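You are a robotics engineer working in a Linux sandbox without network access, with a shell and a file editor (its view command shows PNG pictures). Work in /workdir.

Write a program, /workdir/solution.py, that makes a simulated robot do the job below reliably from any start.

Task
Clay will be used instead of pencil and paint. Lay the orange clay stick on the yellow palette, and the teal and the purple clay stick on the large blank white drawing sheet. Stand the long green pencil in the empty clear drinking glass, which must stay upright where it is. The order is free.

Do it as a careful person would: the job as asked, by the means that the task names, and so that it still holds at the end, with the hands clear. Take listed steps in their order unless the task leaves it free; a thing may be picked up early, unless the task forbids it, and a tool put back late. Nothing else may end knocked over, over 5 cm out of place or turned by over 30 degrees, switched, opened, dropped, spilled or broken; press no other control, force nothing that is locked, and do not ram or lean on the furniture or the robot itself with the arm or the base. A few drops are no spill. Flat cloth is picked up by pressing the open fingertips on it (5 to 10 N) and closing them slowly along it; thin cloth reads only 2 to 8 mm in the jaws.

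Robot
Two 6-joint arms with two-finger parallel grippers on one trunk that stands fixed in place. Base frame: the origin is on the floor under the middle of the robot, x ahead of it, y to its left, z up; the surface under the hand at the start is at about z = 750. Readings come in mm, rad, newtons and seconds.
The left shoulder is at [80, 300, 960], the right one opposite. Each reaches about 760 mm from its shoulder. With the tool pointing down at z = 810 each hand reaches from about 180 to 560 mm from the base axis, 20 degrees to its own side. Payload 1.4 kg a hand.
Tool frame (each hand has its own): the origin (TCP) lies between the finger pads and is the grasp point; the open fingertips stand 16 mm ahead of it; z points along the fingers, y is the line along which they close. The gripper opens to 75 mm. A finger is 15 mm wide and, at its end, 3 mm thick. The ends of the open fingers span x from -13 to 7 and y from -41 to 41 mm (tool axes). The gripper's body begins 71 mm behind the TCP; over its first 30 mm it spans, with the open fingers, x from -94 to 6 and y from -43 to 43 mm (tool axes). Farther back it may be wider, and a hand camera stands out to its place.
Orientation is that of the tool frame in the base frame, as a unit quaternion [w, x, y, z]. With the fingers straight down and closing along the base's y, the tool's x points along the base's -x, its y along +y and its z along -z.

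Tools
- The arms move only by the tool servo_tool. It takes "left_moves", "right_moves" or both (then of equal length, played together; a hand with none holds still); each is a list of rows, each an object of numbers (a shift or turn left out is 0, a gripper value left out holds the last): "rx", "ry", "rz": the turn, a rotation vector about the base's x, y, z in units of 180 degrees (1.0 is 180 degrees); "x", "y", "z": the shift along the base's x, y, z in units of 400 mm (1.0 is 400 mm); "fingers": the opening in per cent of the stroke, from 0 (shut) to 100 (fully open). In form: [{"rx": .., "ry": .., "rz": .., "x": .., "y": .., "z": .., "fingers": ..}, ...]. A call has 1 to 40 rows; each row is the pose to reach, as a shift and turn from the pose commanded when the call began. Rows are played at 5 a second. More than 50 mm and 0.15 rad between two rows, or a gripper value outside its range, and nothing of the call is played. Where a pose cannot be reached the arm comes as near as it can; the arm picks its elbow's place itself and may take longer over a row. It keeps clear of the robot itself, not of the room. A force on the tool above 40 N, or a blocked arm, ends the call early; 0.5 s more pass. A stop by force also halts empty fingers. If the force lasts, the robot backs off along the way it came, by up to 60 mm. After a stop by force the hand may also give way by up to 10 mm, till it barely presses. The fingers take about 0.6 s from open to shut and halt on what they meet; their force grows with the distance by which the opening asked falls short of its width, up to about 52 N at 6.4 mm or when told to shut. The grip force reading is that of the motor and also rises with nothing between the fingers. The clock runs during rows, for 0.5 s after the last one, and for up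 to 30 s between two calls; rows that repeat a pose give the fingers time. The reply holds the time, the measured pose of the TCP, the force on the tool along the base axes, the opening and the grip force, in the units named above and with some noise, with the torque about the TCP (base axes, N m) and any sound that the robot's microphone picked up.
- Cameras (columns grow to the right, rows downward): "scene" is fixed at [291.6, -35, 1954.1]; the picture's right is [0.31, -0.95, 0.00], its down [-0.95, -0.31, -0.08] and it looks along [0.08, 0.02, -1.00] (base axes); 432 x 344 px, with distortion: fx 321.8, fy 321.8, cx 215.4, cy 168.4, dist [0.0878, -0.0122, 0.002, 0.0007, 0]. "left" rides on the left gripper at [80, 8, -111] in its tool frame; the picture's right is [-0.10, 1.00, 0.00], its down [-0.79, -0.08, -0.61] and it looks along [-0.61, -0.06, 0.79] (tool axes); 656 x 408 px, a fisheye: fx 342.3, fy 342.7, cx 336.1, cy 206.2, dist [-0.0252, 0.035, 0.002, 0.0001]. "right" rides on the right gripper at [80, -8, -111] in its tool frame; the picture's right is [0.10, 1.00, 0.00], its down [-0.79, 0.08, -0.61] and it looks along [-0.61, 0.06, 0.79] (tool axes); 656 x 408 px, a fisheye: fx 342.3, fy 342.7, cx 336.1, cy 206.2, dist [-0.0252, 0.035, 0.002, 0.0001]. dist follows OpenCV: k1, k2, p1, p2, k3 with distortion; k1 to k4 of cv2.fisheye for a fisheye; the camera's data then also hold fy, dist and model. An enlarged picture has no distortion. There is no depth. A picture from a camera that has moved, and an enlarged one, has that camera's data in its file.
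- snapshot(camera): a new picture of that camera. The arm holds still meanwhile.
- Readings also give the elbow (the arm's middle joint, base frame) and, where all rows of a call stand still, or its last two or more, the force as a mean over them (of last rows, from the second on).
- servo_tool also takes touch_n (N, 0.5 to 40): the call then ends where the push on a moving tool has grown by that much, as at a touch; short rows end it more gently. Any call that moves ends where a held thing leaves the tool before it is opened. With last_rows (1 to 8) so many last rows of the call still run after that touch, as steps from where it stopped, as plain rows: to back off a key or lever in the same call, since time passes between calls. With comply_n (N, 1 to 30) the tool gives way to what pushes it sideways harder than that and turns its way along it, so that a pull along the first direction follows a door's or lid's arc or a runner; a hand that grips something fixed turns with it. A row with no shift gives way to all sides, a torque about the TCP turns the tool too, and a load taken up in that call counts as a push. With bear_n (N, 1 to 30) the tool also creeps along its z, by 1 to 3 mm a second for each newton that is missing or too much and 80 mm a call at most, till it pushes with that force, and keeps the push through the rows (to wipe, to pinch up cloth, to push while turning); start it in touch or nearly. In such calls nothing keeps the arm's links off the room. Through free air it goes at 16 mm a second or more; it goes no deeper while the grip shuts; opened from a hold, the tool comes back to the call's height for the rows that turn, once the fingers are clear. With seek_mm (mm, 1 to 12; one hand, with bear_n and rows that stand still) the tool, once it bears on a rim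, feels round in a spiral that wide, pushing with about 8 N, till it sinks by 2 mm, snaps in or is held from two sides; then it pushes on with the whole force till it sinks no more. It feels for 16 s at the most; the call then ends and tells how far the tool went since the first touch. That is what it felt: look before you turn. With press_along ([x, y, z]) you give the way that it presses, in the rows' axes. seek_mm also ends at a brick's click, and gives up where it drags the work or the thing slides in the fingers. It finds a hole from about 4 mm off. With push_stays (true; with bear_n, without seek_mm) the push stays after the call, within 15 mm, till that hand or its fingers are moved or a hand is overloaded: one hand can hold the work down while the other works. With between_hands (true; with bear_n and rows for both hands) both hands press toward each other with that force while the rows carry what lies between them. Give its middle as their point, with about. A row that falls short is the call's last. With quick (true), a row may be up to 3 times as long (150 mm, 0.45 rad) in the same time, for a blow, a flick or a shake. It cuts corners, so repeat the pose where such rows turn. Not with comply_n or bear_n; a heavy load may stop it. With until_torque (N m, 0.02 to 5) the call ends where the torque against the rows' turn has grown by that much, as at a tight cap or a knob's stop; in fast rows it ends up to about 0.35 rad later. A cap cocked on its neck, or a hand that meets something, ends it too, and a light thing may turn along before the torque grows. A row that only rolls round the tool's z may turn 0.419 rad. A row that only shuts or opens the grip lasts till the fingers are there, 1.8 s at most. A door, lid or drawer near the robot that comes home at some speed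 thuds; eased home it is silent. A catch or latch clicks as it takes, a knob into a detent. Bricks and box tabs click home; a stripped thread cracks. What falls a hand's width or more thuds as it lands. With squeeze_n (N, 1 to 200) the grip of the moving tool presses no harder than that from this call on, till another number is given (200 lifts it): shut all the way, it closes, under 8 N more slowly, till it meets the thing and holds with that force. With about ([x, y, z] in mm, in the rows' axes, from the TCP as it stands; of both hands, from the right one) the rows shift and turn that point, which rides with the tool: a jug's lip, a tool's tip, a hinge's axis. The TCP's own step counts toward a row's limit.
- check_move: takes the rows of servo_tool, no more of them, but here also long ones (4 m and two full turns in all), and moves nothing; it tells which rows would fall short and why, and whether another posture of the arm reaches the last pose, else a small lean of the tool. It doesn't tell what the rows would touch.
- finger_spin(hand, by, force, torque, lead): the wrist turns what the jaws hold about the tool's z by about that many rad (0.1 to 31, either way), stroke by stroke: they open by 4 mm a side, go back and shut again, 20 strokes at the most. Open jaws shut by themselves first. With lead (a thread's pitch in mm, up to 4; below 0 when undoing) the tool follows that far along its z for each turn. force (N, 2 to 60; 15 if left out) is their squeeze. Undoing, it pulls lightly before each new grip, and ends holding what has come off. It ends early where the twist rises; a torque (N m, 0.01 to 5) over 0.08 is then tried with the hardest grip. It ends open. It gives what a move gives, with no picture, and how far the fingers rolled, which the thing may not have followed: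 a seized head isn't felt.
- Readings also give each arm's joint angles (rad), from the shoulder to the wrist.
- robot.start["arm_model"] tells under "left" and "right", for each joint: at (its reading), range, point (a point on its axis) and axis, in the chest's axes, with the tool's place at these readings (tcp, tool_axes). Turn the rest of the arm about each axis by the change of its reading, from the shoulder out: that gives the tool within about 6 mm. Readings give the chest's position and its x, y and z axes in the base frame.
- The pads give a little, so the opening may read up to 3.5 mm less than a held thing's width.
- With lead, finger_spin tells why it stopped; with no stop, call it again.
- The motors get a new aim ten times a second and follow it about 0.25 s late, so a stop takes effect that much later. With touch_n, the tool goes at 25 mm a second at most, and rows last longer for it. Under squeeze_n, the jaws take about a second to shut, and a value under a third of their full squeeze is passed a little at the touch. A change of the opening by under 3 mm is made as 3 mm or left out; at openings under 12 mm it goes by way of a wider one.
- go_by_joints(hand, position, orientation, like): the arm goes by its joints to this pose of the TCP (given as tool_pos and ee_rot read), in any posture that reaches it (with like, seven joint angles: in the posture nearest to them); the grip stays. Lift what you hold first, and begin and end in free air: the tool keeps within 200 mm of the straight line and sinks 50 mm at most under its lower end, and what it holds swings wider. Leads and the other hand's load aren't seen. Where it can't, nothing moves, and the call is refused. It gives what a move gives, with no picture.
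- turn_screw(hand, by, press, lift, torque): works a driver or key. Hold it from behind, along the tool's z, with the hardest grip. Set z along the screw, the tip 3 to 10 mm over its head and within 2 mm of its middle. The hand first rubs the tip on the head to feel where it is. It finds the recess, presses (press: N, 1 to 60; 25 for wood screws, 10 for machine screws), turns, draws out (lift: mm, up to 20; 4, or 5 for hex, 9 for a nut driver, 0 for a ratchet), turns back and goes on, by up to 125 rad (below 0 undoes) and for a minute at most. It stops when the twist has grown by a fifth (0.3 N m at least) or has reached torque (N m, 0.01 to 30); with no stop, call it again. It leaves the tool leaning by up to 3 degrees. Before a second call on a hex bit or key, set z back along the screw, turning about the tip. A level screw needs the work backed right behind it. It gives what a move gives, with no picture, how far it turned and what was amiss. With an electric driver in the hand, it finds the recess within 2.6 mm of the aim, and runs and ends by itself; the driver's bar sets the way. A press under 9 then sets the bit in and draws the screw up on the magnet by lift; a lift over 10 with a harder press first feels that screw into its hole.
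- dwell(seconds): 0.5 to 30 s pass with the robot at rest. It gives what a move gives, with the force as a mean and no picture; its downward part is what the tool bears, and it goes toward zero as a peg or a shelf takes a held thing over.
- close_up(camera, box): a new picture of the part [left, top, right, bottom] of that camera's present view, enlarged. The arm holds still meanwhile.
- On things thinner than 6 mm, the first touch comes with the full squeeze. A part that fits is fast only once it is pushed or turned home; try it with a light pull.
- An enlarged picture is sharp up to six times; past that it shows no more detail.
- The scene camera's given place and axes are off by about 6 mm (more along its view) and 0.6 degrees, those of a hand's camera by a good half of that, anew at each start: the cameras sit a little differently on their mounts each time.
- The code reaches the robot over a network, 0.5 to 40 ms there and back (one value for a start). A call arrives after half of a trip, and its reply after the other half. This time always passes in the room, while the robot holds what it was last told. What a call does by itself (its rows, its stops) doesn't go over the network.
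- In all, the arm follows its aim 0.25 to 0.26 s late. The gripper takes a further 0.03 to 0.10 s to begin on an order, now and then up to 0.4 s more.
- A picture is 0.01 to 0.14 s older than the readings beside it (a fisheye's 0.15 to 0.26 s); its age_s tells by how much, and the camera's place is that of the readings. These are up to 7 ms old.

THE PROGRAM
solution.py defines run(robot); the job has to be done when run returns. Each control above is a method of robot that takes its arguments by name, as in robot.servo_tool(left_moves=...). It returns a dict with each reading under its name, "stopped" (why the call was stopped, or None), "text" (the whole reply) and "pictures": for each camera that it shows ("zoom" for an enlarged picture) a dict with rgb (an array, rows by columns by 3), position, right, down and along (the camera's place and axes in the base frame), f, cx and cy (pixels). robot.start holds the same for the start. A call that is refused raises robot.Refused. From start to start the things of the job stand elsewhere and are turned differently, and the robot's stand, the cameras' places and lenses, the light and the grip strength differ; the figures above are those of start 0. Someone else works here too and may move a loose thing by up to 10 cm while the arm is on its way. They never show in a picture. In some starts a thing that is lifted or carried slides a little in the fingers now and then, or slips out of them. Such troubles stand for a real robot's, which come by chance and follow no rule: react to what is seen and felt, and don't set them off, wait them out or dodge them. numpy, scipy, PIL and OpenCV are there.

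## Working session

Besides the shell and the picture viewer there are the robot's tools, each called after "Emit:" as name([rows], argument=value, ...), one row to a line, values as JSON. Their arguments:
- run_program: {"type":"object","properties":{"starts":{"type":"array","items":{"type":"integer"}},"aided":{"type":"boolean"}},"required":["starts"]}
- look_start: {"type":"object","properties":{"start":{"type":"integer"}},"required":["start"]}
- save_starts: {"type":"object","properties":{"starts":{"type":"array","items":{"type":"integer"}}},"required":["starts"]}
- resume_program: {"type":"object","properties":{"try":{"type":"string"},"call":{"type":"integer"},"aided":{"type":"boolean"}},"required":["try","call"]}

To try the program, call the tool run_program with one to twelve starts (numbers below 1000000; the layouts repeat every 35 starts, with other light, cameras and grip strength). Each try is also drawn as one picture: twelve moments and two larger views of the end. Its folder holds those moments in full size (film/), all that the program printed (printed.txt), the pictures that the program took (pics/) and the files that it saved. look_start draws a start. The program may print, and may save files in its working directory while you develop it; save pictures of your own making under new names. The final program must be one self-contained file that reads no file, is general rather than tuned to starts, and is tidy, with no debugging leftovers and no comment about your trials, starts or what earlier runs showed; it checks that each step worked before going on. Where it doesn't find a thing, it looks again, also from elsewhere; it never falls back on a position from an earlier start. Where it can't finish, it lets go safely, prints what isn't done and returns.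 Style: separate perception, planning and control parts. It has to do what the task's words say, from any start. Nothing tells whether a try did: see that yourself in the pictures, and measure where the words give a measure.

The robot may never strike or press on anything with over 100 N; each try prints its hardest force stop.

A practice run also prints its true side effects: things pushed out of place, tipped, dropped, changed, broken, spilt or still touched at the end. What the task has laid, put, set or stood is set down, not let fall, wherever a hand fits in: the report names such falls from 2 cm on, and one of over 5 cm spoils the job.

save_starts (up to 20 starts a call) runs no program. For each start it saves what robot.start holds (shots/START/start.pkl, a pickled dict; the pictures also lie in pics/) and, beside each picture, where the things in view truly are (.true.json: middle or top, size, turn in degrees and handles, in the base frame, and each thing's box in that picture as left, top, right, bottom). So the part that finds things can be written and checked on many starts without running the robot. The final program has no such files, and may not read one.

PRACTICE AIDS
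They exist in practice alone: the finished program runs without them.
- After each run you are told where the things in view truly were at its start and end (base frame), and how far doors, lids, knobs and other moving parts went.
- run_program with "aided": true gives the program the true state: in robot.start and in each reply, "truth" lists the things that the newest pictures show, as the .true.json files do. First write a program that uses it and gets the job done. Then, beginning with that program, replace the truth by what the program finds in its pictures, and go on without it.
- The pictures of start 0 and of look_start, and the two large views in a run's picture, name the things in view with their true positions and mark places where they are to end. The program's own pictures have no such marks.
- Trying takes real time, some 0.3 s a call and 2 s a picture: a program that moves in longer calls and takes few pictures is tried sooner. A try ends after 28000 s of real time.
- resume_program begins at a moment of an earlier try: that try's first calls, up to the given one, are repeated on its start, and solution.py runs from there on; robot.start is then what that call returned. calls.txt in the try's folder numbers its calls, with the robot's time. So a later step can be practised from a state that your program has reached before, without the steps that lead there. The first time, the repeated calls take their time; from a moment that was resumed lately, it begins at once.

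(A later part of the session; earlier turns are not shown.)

```bash
cd /workdir && cat src/00_base.py src/10_perception.py | head -520
```

```text
"""Lay three clay sticks on the palette and the drawing sheet, and stand the pencil in the glass.

Lengths are in mm, angles in rad, and positions in the robot's base frame.
"""
from collections import Counter
from dataclasses import dataclass, field, replace
from itertools import product

import cv2
import numpy as np
from scipy import ndimage
from scipy.optimize import least_squares
from scipy.spatial.transform import Rotation, Slerp

HANDS = ("left", "right")
UP = np.array([0.0, 0.0, 1.0])
LEVEL = np.array([1.0, 1.0, 0.0])
TOOL_DOWN = np.diag([-1.0, 1.0, -1.0])
FULL_OPENING = 75.0
PLATE = np.array([[-70.0, -415.0, 825.0], [170.0, 415.0, 893.0]])

GOALS = {"orange": "palette", "teal": "sheet", "purple": "sheet", "green": "glass"}
TABLE_Z = 750.0
STICK_SIZE = (70.0, 19.0, 10.0)
STICK_ON_EDGE = (70.0, 10.0, 19.0)
PENCIL_SIZE = (187.0, 8.0, 7.0)
PENCIL_GREEN = 149.0
SHEET_SIZE = (297.0, 210.0)
PALETTE_HEIGHT = 12.0
GLASS_RADIUS, GLASS_TAPER, GLASS_HEIGHT, GLASS_FLOOR = 31.0, 0.04, 132.0, 9.0
JUG_RADIUS, JUG_HANDLE, JUG_HEIGHT = 45.0, 45.0, 130.0


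class Trouble(Exception):
    """A step did not work out; the job has to be looked at afresh."""


def norm(v):
    return np.linalg.norm(v, axis=-1)


def unit(v):
    return v / np.maximum(norm(v), 1e-9)[..., None]


def turn(vector):
    """Rotation matrices for rotation vectors."""
    return Rotation.from_rotvec(vector).as_matrix()


def turn_about(axis, angle):
    return turn(np.multiply.outer(angle, np.eye(3)["xyz".index(axis)]))


def turn_vector(matrix):
    return Rotation.from_matrix(matrix).as_rotvec()


def heading(angle):
    """Horizontal unit vectors."""
    return np.stack([np.cos(angle), np.sin(angle), np.zeros_like(angle)], -1)


def azimuth_of(v):
    return np.arctan2(v[..., 1], v[..., 0])


def beyond(*excess):
    """The signed distance from a shape, given how far a point lies outside it in perpendicular directions."""
    excess = np.stack(np.broadcast_arrays(*excess), -1)
    return norm(np.maximum(excess, 0)) + np.minimum(excess.max(-1), 0)


def box_distance(points, box):
    return beyond(*np.moveaxis(abs(points - box.mean(0)) - np.ptp(box, axis=0) / 2, -1, 0))


def combinations(*values):
    """One array for each argument; together they run through every combination."""
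    return [grid.ravel() for grid in np.meshgrid(*values, indexing="ij")]


@dataclass(frozen=True)
class Pose:
    """A position and a rotation matrix, or arrays of them."""
    p: np.ndarray
    R: np.ndarray

    def __getitem__(self, index):
        return Pose(self.p[index], self.R[index])

    @classmethod
    def joined(cls, *paths):
        return cls(np.concatenate([np.reshape(path.p, (-1, 3)) for path in paths]),
                   np.concatenate([np.reshape(path.R, (-1, 3, 3)) for path in paths]))

    def turn_from(self, other):
        return turn_vector(self.R @ np.swapaxes(other.R, -1, -2))

    def shifted(self, shift):
        p = self.p + shift
        return Pose(p, np.broadcast_to(self.R, p.shape + (3,)))

    def to_base(self, point):
        return self.p + self.R @ point

    def to_tool(self, point):
        return self.R.T @ (point - self.p)


@dataclass(frozen=True)
class Bar:
    """A clay stick or the pencil; its size is length, width and height."""
    centre: np.ndarray
    axis: np.ndarray
    size: tuple

    def at(self, along):
        return self.centre + np.multiply.outer(along, self.axis)

    def points(self, count=9):
        return self.at(np.linspace(-0.5, 0.5, count) * self.size[0])

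    def distance(self, points):
        """The level distance from a bar that lies flat."""
        offsets = points - self.centre
        return beyond(abs(offsets @ self.axis) - self.size[0] / 2,
                      abs(offsets @ np.cross(UP, self.axis)) - self.size[1] / 2)

    def shifted(self, shift):
        return replace(self, centre=self.centre + shift)

    def facing(self, direction):
        return self if self.axis @ direction >= 0 else replace(self, axis=-self.axis)

    def in_tool(self, pose):
        return Bar(pose.to_tool(self.centre), pose.R.T @ self.axis, self.size)

    def in_base(self, pose):
        return Bar(pose.to_base(self.centre), pose.R @ self.axis, self.size)


@dataclass(frozen=True)
class Vessel:
    """An upright round thing that narrows from its rim downward by taper mm a mm."""
    foot: np.ndarray
    radius: float
    height: float
    taper: float = 0.0

    @property
    def rim(self):
        return self.foot + self.height * UP

    @property
    def with_pencil(self):
        """The room that a pencil may take up when it leans in this vessel."""
        return Vessel(self.foot, 2 * self.radius, GLASS_FLOOR + PENCIL_SIZE[0], 0.4)

    def rim_points(self, count=16):
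        return self.rim + self.radius * heading(np.arange(count) * 2 * np.pi / count)

    def distance(self, points):
        above = points[..., 2] - self.rim[2]
        return beyond(norm((points - self.foot)[..., :2]) - self.radius - self.taper * np.minimum(above, 0), above)

    def shifted(self, shift):
        return replace(self, foot=self.foot + shift)


@dataclass(frozen=True)
class Grid:
    """Square cells on a level plane. Rows run along x, columns along y."""
    corner: np.ndarray
    step: float

    def point(self, index):
        return self.corner + self.step * np.asarray(index, float) @ np.eye(3)[:2]

    def cells(self, shape):
        return self.point(np.moveaxis(np.indices(shape), 0, -1))

    def sample(self, layer, points):
        index = np.clip(np.round((points - self.corner)[..., :2] / self.step), 0, np.array(layer.shape) - 1).astype(int)
        return layer[index[..., 0], index[..., 1]]


@dataclass(frozen=True)
class Area:
    """A level surface; depth holds each cell's distance from its edge, negative outside."""
    grid: Grid
    depth: np.ndarray

    @property
    def z(self):
        return self.grid.corner[2]

    @property
    def middle(self):
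        return self.grid.point(np.argwhere(self.depth >= self.depth.max() - 2).mean(0))

    def margin(self, points):
        return self.grid.sample(self.depth, points)

    def deep_points(self, spacing, depth):
        stride = max(int(spacing / self.grid.step), 1)
        return self.grid.point(np.argwhere(self.depth[::stride, ::stride] >= depth) * stride)

    def shifted(self, shift):
        return replace(self, grid=Grid(self.grid.corner + shift, self.grid.step))


# ---------------------------------------------------------------- perception

# Lowest and highest hue in degrees, and lowest saturation, once the table is made white.
COLOURS = {"orange": (10, 42, 0.5), "teal": (160, 200, 0.38), "purple": (248, 295, 0.3),
           "green": (105, 160, 0.3), "upright green": (78, 160, 0.22), "yellow": (48, 75, 0.35)}
SHEET_SLOPE = 0.002
CLEAR_EDGES = 0.27
WORKSPACE = np.array([[100.0, -600.0, TABLE_Z], [860.0, 760.0, TABLE_Z]])
BAR_LEVEL, RIM_LEVEL = TABLE_Z + STICK_SIZE[2] / 2, TABLE_Z + GLASS_HEIGHT


class Picture:
    """A white-balanced camera picture with its geometry and a mask of what the robot itself hides."""

    def __init__(self, data, shift=0.0):
        self.position = np.array(data["position"], float) + shift
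        self.axes = np.array([data["right"], data["down"], data["along"]], float)
        self.focal = np.array([data["f"], data.get("fy", data["f"])])
        self.middle = np.array([data["cx"], data["cy"]])
        self.fisheye = data.get("model") == "fisheye"
        self.dist = np.array(data.get("dist", np.zeros(5)), float)
        rgb = np.asarray(data["rgb"], np.float32)
        lightness = rgb.min(2)
        white = np.median(rgb[lightness >= np.percentile(lightness, 75)], 0)
        self.rgb = rgb / np.maximum(white, 1)
        self.size = np.array(rgb.shape[1::-1])
        self.hidden = np.zeros(rgb.shape[:2], np.uint8)

    def project(self, points):
        local = (points - self.position) @ self.axes.T
        k = self.dist
        if self.fisheye:
            angle = np.arctan2(norm(local[..., :2]), local[..., 2])[..., None]
            flat = unit(local[..., :2]) * angle * np.polyval([*k[::-1], 1], angle ** 2)
        else:
            flat = local[..., :2] / np.maximum(local[..., 2:], 1e-3)
            square = np.minimum((flat ** 2).sum(-1, keepdims=True), 2.0)
            skew = k[[3, 2]]
            flat = flat * (np.polyval([k[4], k[1], k[0], 1], square) + 2 * (flat @ skew)[..., None]) + square * skew
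        return np.clip(self.middle + self.focal * flat, -1e4, 1e4)

    def shows(self, points, border=0):
        pixels = self.project(points)
        return ((pixels >= border) & (pixels <= self.size - 1 - border)).all(-1)

    def box_at(self, pixel, zoom):
        """The part of the picture round that pixel, as close_up takes it."""
        size = self.size / zoom
        low = np.clip(pixel - size / 2, 0, self.size - size)
        return [int(v) for v in (*low, *(low + size))]

    def hide_balls(self, centres, radii):
        sizes = radii * self.focal[0] / np.maximum((centres - self.position) @ self.axes[2], 50)
        for pixel, size in zip(self.project(centres), sizes):
            cv2.circle(self.hidden, (int(pixel[0]), int(pixel[1])), int(size), 1, -1)

    def outline(self, points):
        hull = cv2.convexHull(self.project(points).astype(np.int32))
        return cv2.fillConvexPoly(np.zeros_like(self.hidden), hull, 1)

    def hide_gripper(self, parts):
        """Hide the dark pixels on and near the given convex parts."""
        near = cv2.dilate(np.max([self.outline(part) for part in parts], 0), np.ones((31, 31), np.uint8))
        smooth = cv2.blur(self.rgb, (3, 3))
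        dark = (smooth.max(2) < 0.6) & (np.ptp(smooth, axis=2) < 0.14)
        self.hidden |= cv2.dilate(near & dark, np.ones((5, 5), np.uint8))


def colour_mask(rgb, colour, sheen=0.0):
    """Where the picture has that colour, which a sheen may have made paler by the given share."""
    low, high, saturation = COLOURS[colour]
    hue, sat, value = cv2.split(cv2.cvtColor(rgb, cv2.COLOR_RGB2HSV))
    return (hue > low) & (hue < high) & (sat > saturation * (1 - sheen)) & (value > 0.25)


def disc(radius):
    return cv2.getStructuringElement(cv2.MORPH_ELLIPSE, (2 * int(round(radius)) + 1,) * 2)


def blank_mask(rgb):
    """Where the surface is as white as the table or the sheet."""
    smooth = cv2.blur(rgb, (3, 3))
    return (smooth.min(2) > 0.72) & (np.ptp(smooth, axis=2) < 0.12)


def pale_mask(rgb):
    """Where the surface is white, or white in a shadow."""
    return (rgb.min(2) > 0.35) & (np.ptp(rgb, axis=2) < 0.2)


def largest_patch(mask):
    labels, _ = ndimage.label(mask)
    return labels == 1 + np.bincount(labels.ravel(), minlength=2)[1:].argmax()


def peak(scores):
    return np.array(np.unravel_index(scores.argmax(), scores.shape))


def onto_plane(camera, points, z):
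    """Where the camera's rays through the points meet a level plane."""
    return camera + (points - camera) * (z - camera[2]) / (points[..., 2:] - camera[2])


class TopView:
    """A level plane seen from above, pieced together from pictures."""

    def __init__(self, low, high, z, step, pictures):
        self.grid, self.step = Grid(np.array([low[0], low[1], z], float), step), step
        self.shape = tuple(np.ceil((np.array(high[:2]) - low[:2]) / step).astype(int))
        self.rgb = np.ones(self.shape + (3,), np.float32)
        self.slope = np.zeros(self.shape + (2,), np.float32)
        self.weight = np.zeros(self.shape, np.float32)
        for picture in pictures:
            self.add(picture)

    @classmethod
    def whole(cls, z, *pictures):
        return cls(*WORKSPACE, z, 1.25, pictures)

    @classmethod
    def around(cls, point, half, step, picture):
        return cls(point - half, point + half, point[2], step, [picture])

    @property
    def seen(self):
        return self.weight > 0

    def sees(self, points):
        return self.grid.sample(self.seen, points)

    def points(self, mask):
        return self.grid.point(np.argwhere(mask))

    def within(self, radius, point):
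        return norm((self.grid.cells(self.shape) - point) * LEVEL) < radius

    def mask(self, colour, sheen=0.0):
        return colour_mask(self.rgb, colour, sheen) & self.seen

    def add(self, picture):
        """Take over the cells that lie nearer to the middle of this picture than of the earlier ones."""
        cells = self.grid.cells(self.shape)
        shown = 8 * np.argwhere(picture.shows(cells[::8, ::8]))
        if not len(shown):
            return
        window = tuple(slice(max(low - 8, 0), high + 9) for low, high in zip(shown.min(0), shown.max(0)))
        pixels = picture.project(cells[window]).astype(np.float32)
        rgb = cv2.remap(picture.rgb, pixels, None, cv2.INTER_LINEAR, borderMode=cv2.BORDER_REPLICATE)
        clear = cv2.remap(1 - picture.hidden, pixels, None, cv2.INTER_NEAREST) > 0
        inside = np.minimum(pixels, picture.size - 1 - pixels).min(-1)
        weight = np.minimum(cv2.distanceTransform(clear.astype(np.uint8), cv2.DIST_L2, 3), inside - 1)
        better = weight > self.weight[window]
        self.rgb[window][better], self.weight[window][better] = rgb[better], weight[better]
        self.slope[window][better] = self._faint_slope(rgb, weight > 0)[better]

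    def _faint_slope(self, rgb, valid):
        """The relative change of brightness per mm on white surfaces, zero elsewhere."""
        light = cv2.GaussianBlur(np.log(rgb[..., :2].mean(2) + 0.01), (0, 0), 2.0 / self.step)
        plain = cv2.erode((blank_mask(rgb) & valid).astype(np.uint8), disc(6 / self.step))
        return np.stack(np.gradient(light, self.step), -1) * plain[..., None]


def bar_kernel(length, width, angle, step):
    """Weights for the inside of a turned rectangle and for a band round it."""
    half = int((length / 2 + 12) / step)
    offsets = Grid(-half * step * LEVEL, step).cells((2 * half + 1,) * 2)
    distance = Bar(np.zeros(3), heading(angle), (length, width)).distance(offsets)
    return [(part / part.sum()).astype(np.float32) for part in (distance <= 0, (distance > 4) & (distance < 10))]


def match_bar(mask, seen, length, width, angle, step):
    """Score and cell of the rectangle that the mask fills best and overflows least, also where the view ends."""
    def mean(layer, kernel):
        return cv2.filter2D(layer.astype(np.float32), -1, kernel, borderType=cv2.BORDER_CONSTANT)

    inside, band = bar_kernel(length, width, angle, step)
    score = (mean(mask - 0.5 * (seen & ~mask), inside) - 1.5 * mean(mask, band)
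             - 0.8 * np.maximum(mean(seen, inside - band), 0))
    return score.max(), peak(score)


def main_axis(points):
    return np.linalg.eigh(np.cov(points.T))[1][:, -1]


def coloured_length(size):
    return PENCIL_GREEN if size == PENCIL_SIZE else size[0]


def find_bar(view, colour, least_score=0.5, sheen=0.25):
    """The stick of that colour, lying flat or on edge, or the pencil for green."""
    sizes = [PENCIL_SIZE] if colour == "green" else [STICK_SIZE, STICK_ON_EDGE]
    length, mask = coloured_length(sizes[0]), view.mask(colour, sheen)
    ground = (pale_mask(view.rgb) | view.mask("yellow")) & view.seen
    labels, _ = ndimage.label(cv2.dilate(mask.astype(np.uint8), disc(2 / view.step)))
    best, pad = (least_score, None), int(0.6 * length / view.step)
    for label, box in enumerate(ndimage.find_objects(labels), 1):
        cells = np.argwhere((labels[box] == label) & mask[box])
        if not 0.2 < len(cells) * view.step ** 2 / (length * sizes[0][1]) < 5:
            continue
        window = tuple(slice(max(side.start - pad, 0), side.stop + pad) for side in box)
        around = cv2.dilate((labels[window] == label).astype(np.uint8), disc(10 / view.step)) > mask[window]
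        if colour == "orange" and ground[window][around].mean() < 0.3:
            continue
        angles = azimuth_of(main_axis(cells)) + np.radians([0, 1.5, -1.5, 4, -4, 8, -8, 15, -15, 25, -25, 40, -40])
        for size, angle in product(sizes, angles):
            score, cell = match_bar(mask[window], view.seen[window], length, size[1], angle, view.step)
            if score > best[0]:
                best = (score, Bar(view.grid.point(cell + [side.start for side in window]), heading(angle), size))
    return best[1] and fit_bar(view, view.points(mask), best[1])


def fit_bar(view, points, rough):
    """The bar that fits the coloured points, placed by its visible ends."""
    length = coloured_length(rough.size)
    points = points[replace(rough, size=(1.1 * length, rough.size[1])).distance(points) < 5]
    centre, axis = points.mean(0), main_axis(points)
    ends = [centre + sign * axis * np.percentile(sign * (points - centre) @ axis, 99.5) for sign in (1, -1)]
    ends = [end for end in ends if view.sees(end + 6 * unit(end - centre))]
    if ends:
        centre = np.mean([end - unit(end - centre) * length / 2 for end in ends], 0)
    return Bar(centre, axis, rough.size)


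def coloured_corners(bar):
    """Points on the edges of the bar's coloured part; the pencil is round, the sticks' edges are blunt."""
    angles = (np.arange(8) + 0.5) * np.pi / 4
    section = np.clip(heading(angles)[:, :2] * (1.05 if bar.size == PENCIL_SIZE else 2.2), -1, 1) * bar.size[1:] / 2
    across = unit(np.cross(UP, bar.axis))
    rings = bar.at(np.linspace(-0.5, 0.5, 5) * coloured_length(bar.size))
    return (rings[:, None] + section @ [across, np.cross(bar.axis, across)]).reshape(-1, 3)


def patch_extent(picture, colour, expected):
    """Directions, how far the coloured patch near the expected outline reaches in them, and where it is cut off."""
    near = cv2.dilate(expected, disc(30)) > picture.hidden
    mask = colour_mask(cv2.blur(picture.rgb, (3, 3)), colour, sheen=0.55 if colour == "green" else 0.3) & near
    labels, count = ndimage.label(cv2.morphologyEx(mask.astype(np.uint8), cv2.MORPH_OPEN, disc(1)))
    votes = np.bincount(labels.ravel(), cv2.blur(expected.astype(np.float32), (31, 31)).ravel() + 0.01)
    pixels = np.argwhere(labels == 1 + votes[1:].argmax())[:, ::-1] if count else []
    if len(pixels) < 0.2 * (expected > picture.hidden).sum() + 30:
        return None
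    corners = cv2.approxPolyDP(cv2.convexHull(pixels.astype(np.int32)), 1.0, True)[:, 0]
    sides = np.roll(corners, -1, 0) - corners
    long = norm(sides) > 25
    all_round = heading(np.arange(24) * np.pi / 12)[:, :2]
    directions = np.vstack([all_round, unit(sides[long] @ [[0, -1], [1, 0]])])
    touched = np.vstack([pixels[(pixels @ all_round.T).argmax(0)], (corners + sides // 2)[long]])
    room = cv2.distanceTransform(np.pad(near, 1).astype(np.uint8), cv2.DIST_L2, 3)[1:-1, 1:-1]
    return directions, (pixels @ directions.T).max(0) + 0.5, room[touched[:, 1], touched[:, 0]] < 4


def fit_outline(picture, colour, bar, along):
    """The bar as a hand's camera shows it from close by, or None if no patch near the given bar has its outline.

    The hand's true tilt and height are not well known, so the bar may lie higher and aslant to that camera.
    The result is levelled about the point that lies so far along its axis.
    """
    extent = patch_extent(picture, colour, picture.outline(coloured_corners(bar)))
    if not extent:
        return None
    directions, reach, cut_off = extent
    spread = np.array([25.0, 25.0, 5.0, 0.3, 0.06, 1.0])

    def changed(shift, yaw, slope):
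        axis = unit(heading(azimuth_of(bar.axis) + yaw) + slope * UP)
        return Bar(bar.at(along) + shift - along * axis, axis, bar.size)

    def misses(values):
        *shift, yaw, slope, blur = values * spread
        excess = (picture.project(coloured_corners(changed(shift, yaw, slope))) @ directions.T).max(0) + blur - reach
        return np.r_[np.where(cut_off, np.minimum(excess, 0), excess) / 2.5, values]

    best = least_squares(misses, np.zeros(len(spread)), loss="soft_l1", f_scale=1.5)
    *shift, yaw, _, _ = best.x * spread
    return changed(shift, yaw, 0.0) if (best.fun ** 2).sum() < 45 else None


def find_pencil_end(picture, pencil):
    """The lower end of the green of a pencil that is held roughly as given; None if an arm may hide that end."""
    expected = pencil.at(PENCIL_GREEN / 2)
    view = TopView.around(expected, 110, 0.7, picture)
    mask = view.mask("upright green", sheen=0.5)
    shaft = onto_plane(picture.position, pencil.at(np.linspace(-0.5, 0.5, 12) * PENCIL_GREEN), expected[2])
    labels, count = ndimage.label(cv2.dilate(mask.astype(np.uint8), disc(1.5 / view.step)))
    blobs = [view.points((labels == label) & mask) for label in range(1, count + 1)]
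    blobs = [blob for blob in blobs if len(blob) * view.step ** 2 > 30]
    if not blobs:
        return None
    blob = min(blobs, key=lambda points: norm(points[:, None] - shaft).min(1).mean() - np.sqrt(len(points)) * view.step)
    onward = unit(blob.mean(0) - shaft[0] + shaft[-1] - shaft[0])
    along = (blob - shaft[0]) @ onward
    end = blob[along > np.percentile(along, 99) - 0.8 * PENCIL_SIZE[1]].mean(0)
    return end if norm(end - expected) < 60 and view.seen[view.within(7, end + 9 * onward)].mean() > 0.8 else None


def pencil_stands_in(view, glass):
    """Whether green leans over the glass's rim, and reaches no farther out than a pencil that stands in it."""
    mask = view.mask("upright green")
    labels, _ = ndimage.label(cv2.dilate(mask.astype(np.uint8), disc(5 / view.step)))
    touching = np.unique(view.grid.sample(labels, glass.rim_points(64)))
    distances = norm(view.points(mask & np.isin(labels, touching[touching > 0])) - glass.rim)
    return len(distances) * view.step ** 2 > 60 and distances.max() < 3 * glass.radius


def shows_pencil_in(picture, glass):
    """Whether a hand's camera sees green where a pencil that stands in the glass would be."""
```

```bash
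cd /workdir && cat src/00_base.py src/10_perception.py | tail -n +521
```

```text
    room = glass.with_pencil.rim_points()
    region = picture.outline(np.vstack([room, glass.rim_points() - glass.height * UP])) > picture.hidden
    return (colour_mask(cv2.blur(picture.rgb, (3, 3)), "upright green") & region).sum() > 150


def is_free(view, stick, colour):
    """Whether the surface round the place meant for a held stick looks like its goal: yellow, or white."""
    held = cv2.dilate(view.mask(colour).astype(np.uint8), disc(4 / view.step)) > 0
    near = (stick.distance(view.grid.cells(view.shape)) < 20) & view.seen & ~held
    fitting = view.mask("yellow") if GOALS[colour] == "palette" else pale_mask(view.rgb)
    return (near & ~fitting).sum() <= 0.15 * near.sum()


def area_of(view, mask, z):
    mask = np.pad(mask > 0, 1)
    depth = (ndimage.distance_transform_edt(mask) - ndimage.distance_transform_edt(~mask))[1:-1, 1:-1]
    return Area(Grid(view.grid.corner * LEVEL + z * UP, view.step), depth * view.step)


def find_palette(view):
    yellow = cv2.morphologyEx(view.mask("yellow").astype(np.uint8), cv2.MORPH_CLOSE, disc(3 / view.step))
    closed = cv2.morphologyEx(largest_patch(yellow).astype(np.uint8), cv2.MORPH_CLOSE, disc(13 / view.step))
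    palette = area_of(view, ndimage.binary_fill_holes(closed), TABLE_Z + PALETTE_HEIGHT)
    return palette if palette.depth.max() > 55 else None


def wide_parts(mask, radius):
    """The parts of the mask that a disc of so many cells fits into, with their corners."""
    opened = cv2.morphologyEx(mask.astype(np.uint8), cv2.MORPH_OPEN, disc(radius))
    return mask & (cv2.dilate(opened, disc(0.7 * radius)) > 0)


def find_clutter(view):
    """Low things that a fingertip should not come down on: whatever is large, and dark or of a warm colour."""
    dark, warm = view.rgb.max(2) < 0.5, view.rgb[..., 0] - view.rgb[..., 2] > 0.25
    clutter = wide_parts(dark & view.seen, 8 / view.step) | wide_parts(warm & view.seen, 14 / view.step)
    return area_of(view, clutter, TABLE_Z)


def bare_table(view):
    """Where the table top or the sheet shows: the largest even white surface."""
    even = blank_mask(view.rgb) & view.seen & (norm(view.slope) < 6 * SHEET_SLOPE)
    return largest_patch(cv2.morphologyEx(even.astype(np.uint8), cv2.MORPH_OPEN, disc(12 / view.step)))


def widest_blank(view, among):
    """The middle of the widest bare part of the table that is not far from the given point."""
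    depth = area_of(view, bare_table(view), TABLE_Z).depth * view.within(380, among)
    return view.points(depth >= depth.max() - 8).mean(0) * LEVEL + TABLE_Z * UP


def offset_between(view, reference, point):
    """The shift that lays the coloured and the dark things round that point onto those of the reference."""
    def contrast(top, wanted):
        marks = np.clip(np.ptp(top.rgb, axis=2), 0.15, 0.45) + np.clip(0.5 - top.rgb.max(2), 0, 0.3)
        fine, coarse = (cv2.GaussianBlur(marks, (0, 0), size / top.step) for size in (3, 15))
        return (fine - coarse) * cv2.erode((top.seen & wanted).astype(np.uint8), disc(12 / top.step))

    most = int(55 / view.step)
    match = cv2.matchTemplate(np.pad(contrast(reference, True), most), contrast(view, view.within(300, point)),
                              cv2.TM_CCORR)
    return np.r_[peak(match) - most, 0] * view.step * (match.max() > 0)


def edge_pair(slope, length, width, play):
    """How well a rising and a falling edge show, so many rows before and after each cell."""
    slope = cv2.blur(np.clip(slope / SHEET_SLOPE, -1, 1), (2 * width, 2))
    for sign in (1, -1):
        beside = np.maximum(np.roll(sign * slope, 3, 0), np.roll(sign * slope, -3, 0))
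        ridges = np.maximum(sign * slope - np.maximum(beside, 0), 0)
        yield np.roll(cv2.dilate(ridges, np.ones((2 * play + 1, 1))), sign * length, 0)


def sheet_scores(slope, taken, doubt, angle, step, play):
    """For sheets turned by the angle: how well the edges stand out, on a grid turned likewise, and its mapping."""
    side = int(np.hypot(*taken.shape))
    along, across = heading(angle)[:2], heading(angle + np.pi / 2)[:2]
    mapping = np.column_stack([along, across, (np.array(taken.shape) - 1) / 2 - (along + across) * (side - 1) / 2])

    def turned(layer, outside=0.0):
        return cv2.warpAffine(layer.astype(np.float32), mapping[::-1][:, [1, 0, 2]], (side, side),
                              flags=cv2.INTER_LINEAR | cv2.WARP_INVERSE_MAP, borderValue=outside)

    length, width = (int(round(size / step / 2)) for size in SHEET_SIZE)
    edges = np.stack([*edge_pair(turned(slope @ along), length, width, play),
                      *(edge.T for edge in edge_pair(turned(slope @ across).T, width, length, play))])
    overlap = np.maximum(cv2.blur(turned(taken), (2 * width, 2 * length)) - 0.02, 0)
    return (edges.sum(0) - 0.7 * edges.max(0)) / 3.3 - 2 * overlap - turned(doubt, outside=1.0), mapping


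def find_sheet(view, table, expected, play=0):
    """Score and area of the sheet: a rectangle that is brighter than its surround in the view, and bare in the table's.

    Each edge may be off by so many cells of play.
    """
    grid = Grid(view.grid.corner * LEVEL + TABLE_Z * UP, 2 * view.step)
    slope = cv2.blur(view.slope, (3, 3))[::2, ::2]
    taken = area_of(table, table.seen & ~bare_table(table), TABLE_Z).depth[::2, ::2] > 10
    points = grid.cells(taken.shape)
    doubt = 0.1 * np.minimum(norm(points - expected) / 200, 1) ** 2
    best = (-np.inf, None)
    for angle in np.radians(np.arange(0, 180, 1.5)):
        scores, mapping = sheet_scores(slope, taken, doubt, angle, grid.step, play)
        if scores.max() > best[0]:
            best = (scores.max(), Bar(grid.point(mapping @ [*peak(scores), 1]), heading(angle), SHEET_SIZE))
    return best[0], Area(grid, -best[1].distance(points))


def find_glass(view, least_score=0.55):
    """The glass, whose rim shows as a thin dark ring in a top view at the rim's height."""
    light = view.rgb.mean(2)
    around = cv2.morphologyEx(light, cv2.MORPH_CLOSE, disc(3.5 / view.step))
    line = np.clip((1 - light / np.maximum(around, 0.4)) / 0.25, 0, 1) * view.seen
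    half = int((GLASS_RADIUS + 12) / view.step)
    radii = np.hypot(*np.mgrid[-half:half + 1, -half:half + 1]) * view.step
    best = (least_score, None)
    for radius in GLASS_RADIUS + np.array([-3.0, -2.0, -1.0, 0.0, 1.0]):
        ring = np.clip(1.2 - abs(radii - radius) / max(view.step, 1.0), 0, 1).astype(np.float32)
        beside = (abs(abs(radii - radius) - 6) < 2).astype(np.float32)
        score = cv2.filter2D(line, -1, ring / ring.sum() - beside / beside.sum(), borderType=cv2.BORDER_CONSTANT)
        score /= np.maximum(cv2.filter2D(view.seen.astype(np.float32), -1, ring / ring.sum()), 0.5)
        rim = view.grid.point(peak(score))
        if score.max() > best[0]:
            best = (score.max(), Vessel(rim - GLASS_HEIGHT * UP, GLASS_RADIUS, GLASS_HEIGHT, GLASS_TAPER))
    return best[1]


def find_jugs(view, camera):
    """Things of bluish glass. Their outline is centred on the point at half their height."""
    red, green, blue = cv2.split(cv2.GaussianBlur(view.rgb, (0, 0), 2 / view.step))
    tinted = (green > 1.035 * red) & (blue > 1.035 * red) & (red > 0.7 * green) & (red > 0.35) & view.seen
    solid = ndimage.binary_fill_holes(cv2.morphologyEx(tinted.astype(np.uint8), cv2.MORPH_CLOSE, disc(5 / view.step)))
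    labels, count = ndimage.label(cv2.morphologyEx(solid.astype(np.uint8), cv2.MORPH_OPEN, disc(22 / view.step)))
    middles = [onto_plane(camera, view.points(labels == label).mean(0), TABLE_Z + JUG_HEIGHT / 2)
               for label in range(1, count + 1)]
    return [Vessel(middle - JUG_HEIGHT / 2 * UP, JUG_RADIUS + JUG_HANDLE, JUG_HEIGHT) for middle in middles]


@dataclass(frozen=True)
class Scene:
    """What is known of the table. Bars go by their colour; things that were not found are left out."""
    bars: dict = field(default_factory=dict)
    areas: dict = field(default_factory=dict)
    glass: Vessel = None
    jugs: tuple = ()
    clutter: Area = None
    pencil_stands: bool = False

    @classmethod
    def read(cls, table, rims, camera, earlier):
        """From top views at the heights of the bars and of the glass's rim.

        From above, a standing pencil may show end-on or as long as a lying one; so what is known of it counts too.
        """
        glass, bars = find_glass(rims), {colour: find_bar(table, colour) for colour in GOALS}
        known = glass or earlier.glass
        stands = earlier.pencil_stands and (not bars["green"] or bool(known) and pencil_stands_in(rims, known))
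        if stands:
            del bars["green"]
        scene = cls({colour: bar for colour, bar in bars.items() if bar}, {}, glass,
                    find_jugs(table, camera), find_clutter(table), stands)
        score, sheet = find_sheet(table, table, replace(scene, areas=earlier.areas).likely_sheet(table))
        return scene.with_areas(palette=find_palette(table), sheet=sheet if score > CLEAR_EDGES else None)

    @classmethod
    def glimpse(cls, picture, point):
        """The bars, the palette and the glass, as far as a hand's camera shows them round that point."""
        table, rims = (TopView.around(point * LEVEL + z * UP, 280, 1.25, picture) for z in (BAR_LEVEL, RIM_LEVEL))
        bars = {colour: find_bar(table, colour, 0.4) for colour in GOALS}
        scene = cls({colour: bar for colour, bar in bars.items() if bar}, {}, find_glass(rims))
        return scene.with_areas(palette=find_palette(table))

    def with_areas(self, **areas):
        return replace(self, areas={**self.areas, **{name: area for name, area in areas.items() if area}})

    def likely_sheet(self, table):
        if self.has("sheet"):
            return self.areas["sheet"].middle
        return widest_blank(table, np.mean(self.landmarks() if self.bars else WORKSPACE, 0))

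    @property
    def complete(self):
        return self.has("glass", "palette") and len(self.bars) + self.pencil_stands == len(GOALS)

    def filled_in(self, earlier, sightings):
        """With the goals and vessels of an earlier look, and bars seen by a hand, where none were found."""
        return replace(self, bars={**sightings, **self.bars}, areas={**earlier.areas, **self.areas},
                       glass=self.glass or earlier.glass, jugs=self.jugs or earlier.jugs)

    def agrees_with(self, other):
        """Whether the glass, and the bars that both scenes know of, are at the same places."""
        pairs = [(bar.points(), other.bars[colour].facing(bar.axis).points())
                 for colour, bar in self.bars.items() if colour in other.bars]
        pairs += [(self.glass.foot, other.glass.foot)] if self.glass and other.glass else []
        return self.has("glass") == other.has("glass") and all(np.max(norm(a - b)) < 6 for a, b in pairs)

    def covers(self, points):
        """Which of the points lie on or close to a thing of the job."""
        gaps = [bar.distance(points) - 25 for bar in self.bars.values()]
        gaps += [-area.margin(points) - 10 for area in self.areas.values()]
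        gaps += [vessel.distance(points) - 50 for vessel in self.vessels()]
        return np.min([np.ones(len(points)), *gaps], 0) < 0

    def landmarks(self):
        points = [bar.centre for bar in self.bars.values()] + [area.middle for area in self.areas.values()]
        return np.reshape(points + ([self.glass.foot] if self.glass else []), (-1, 3))

    def vessels(self):
        """The tall things, the glass with room for a pencil that leans out of it."""
        if not self.glass:
            return self.jugs
        return [*self.jugs, self.glass] + ([self.glass.with_pencil] if self.pencil_stands else [])

    def has(self, *names):
        return {*names} <= {*self.bars, *self.areas, *(["glass"] if self.glass else [])}

    def is_done(self, colour):
        if colour == "green":
            return self.pencil_stands and self.has("glass")
        if not self.has(colour, GOALS[colour]):
            return False
        return self.areas[GOALS[colour]].margin(self.bars[colour].points()).min() > STICK_SIZE[1] / 2 + 4

    def gap_to_others(self, points, colour):
        """The level distance from the other bars and from low clutter."""
        gaps = [bar.distance(points) for other, bar in self.bars.items() if other != colour]
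        return np.min([-self.clutter.margin(points), *gaps], 0)

    def shifted(self, shift):
        return Scene({colour: bar.shifted(shift) for colour, bar in self.bars.items()},
                     {name: area.shifted(shift) for name, area in self.areas.items()},
                     self.glass and self.glass.shifted(shift), [jug.shifted(shift) for jug in self.jugs],
                     self.clutter.shifted(shift), self.pencil_stands)


class Eyes:
    """Takes the pictures. The scene camera's given place is corrected by a shift that the hands' cameras reveal."""

    def __init__(self, robot, hands):
        self.robot, self.hands, self.shift = robot, hands, np.zeros(3)

    @property
    def overview(self):
        return Picture(self.robot.start["pictures"]["scene"], self.shift)

    def workspace(self):
        """Points on the table that the hands may reach and the scene camera can show."""
        x, y = combinations(np.arange(WORKSPACE[0][0] + 90, WORKSPACE[1][0] - 80, 30.0),
                            np.arange(WORKSPACE[0][1] + 60, WORKSPACE[1][1] - 60, 30.0))
        points, overview = np.stack([x, y, np.full_like(x, TABLE_Z)], -1), self.overview
        behind_plate = box_distance(onto_plane(overview.position, points, PLATE[1, 2]), PLATE) < 12
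        return points[overview.shows(points, border=4) & ~behind_plate]

    def _enlarge(self, pixel, zoom):
        reply = self.robot.close_up(camera="scene", box=self.overview.box_at(pixel, zoom))
        picture = Picture(reply["pictures"]["zoom"], self.shift)
        picture.hidden |= picture.outline(np.array(list(product(*(PLATE + [[-5], [5]]).T))))
        return picture

    def _without_arms(self, picture, margin):
        for hand in self.hands:
            centres, radii = hand.balls(hand.arm.hand_balls(hand.gap))
            picture.hide_balls(centres, radii + margin)
        return picture

    def close_up(self, point, zoom):
        return self._without_arms(self._enlarge(self.overview.project(point), zoom), 8)

    def close_ups(self, points):
        """Enlarged parts of the scene camera's view that together show the points."""
        overview = self.overview
        middles = np.stack(combinations(*[[0.2, 0.5, 0.8]] * 2), -1) * overview.size
        needed = np.unique(norm((overview.project(points)[:, None] - middles) / overview.size).argmin(1))
        return [self._without_arms(self._enlarge(middle, 2.5), 14) for middle in middles[needed]]

    def from_hand(self, hand):
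        picture = Picture(self.robot.snapshot(camera=hand.name)["pictures"][hand.name])
        fingers = hand.arm.finger_points(hand.gap)
        picture.hide_gripper([hand.pose.p + finger @ hand.pose.R.T for finger in fingers])
        return picture
```

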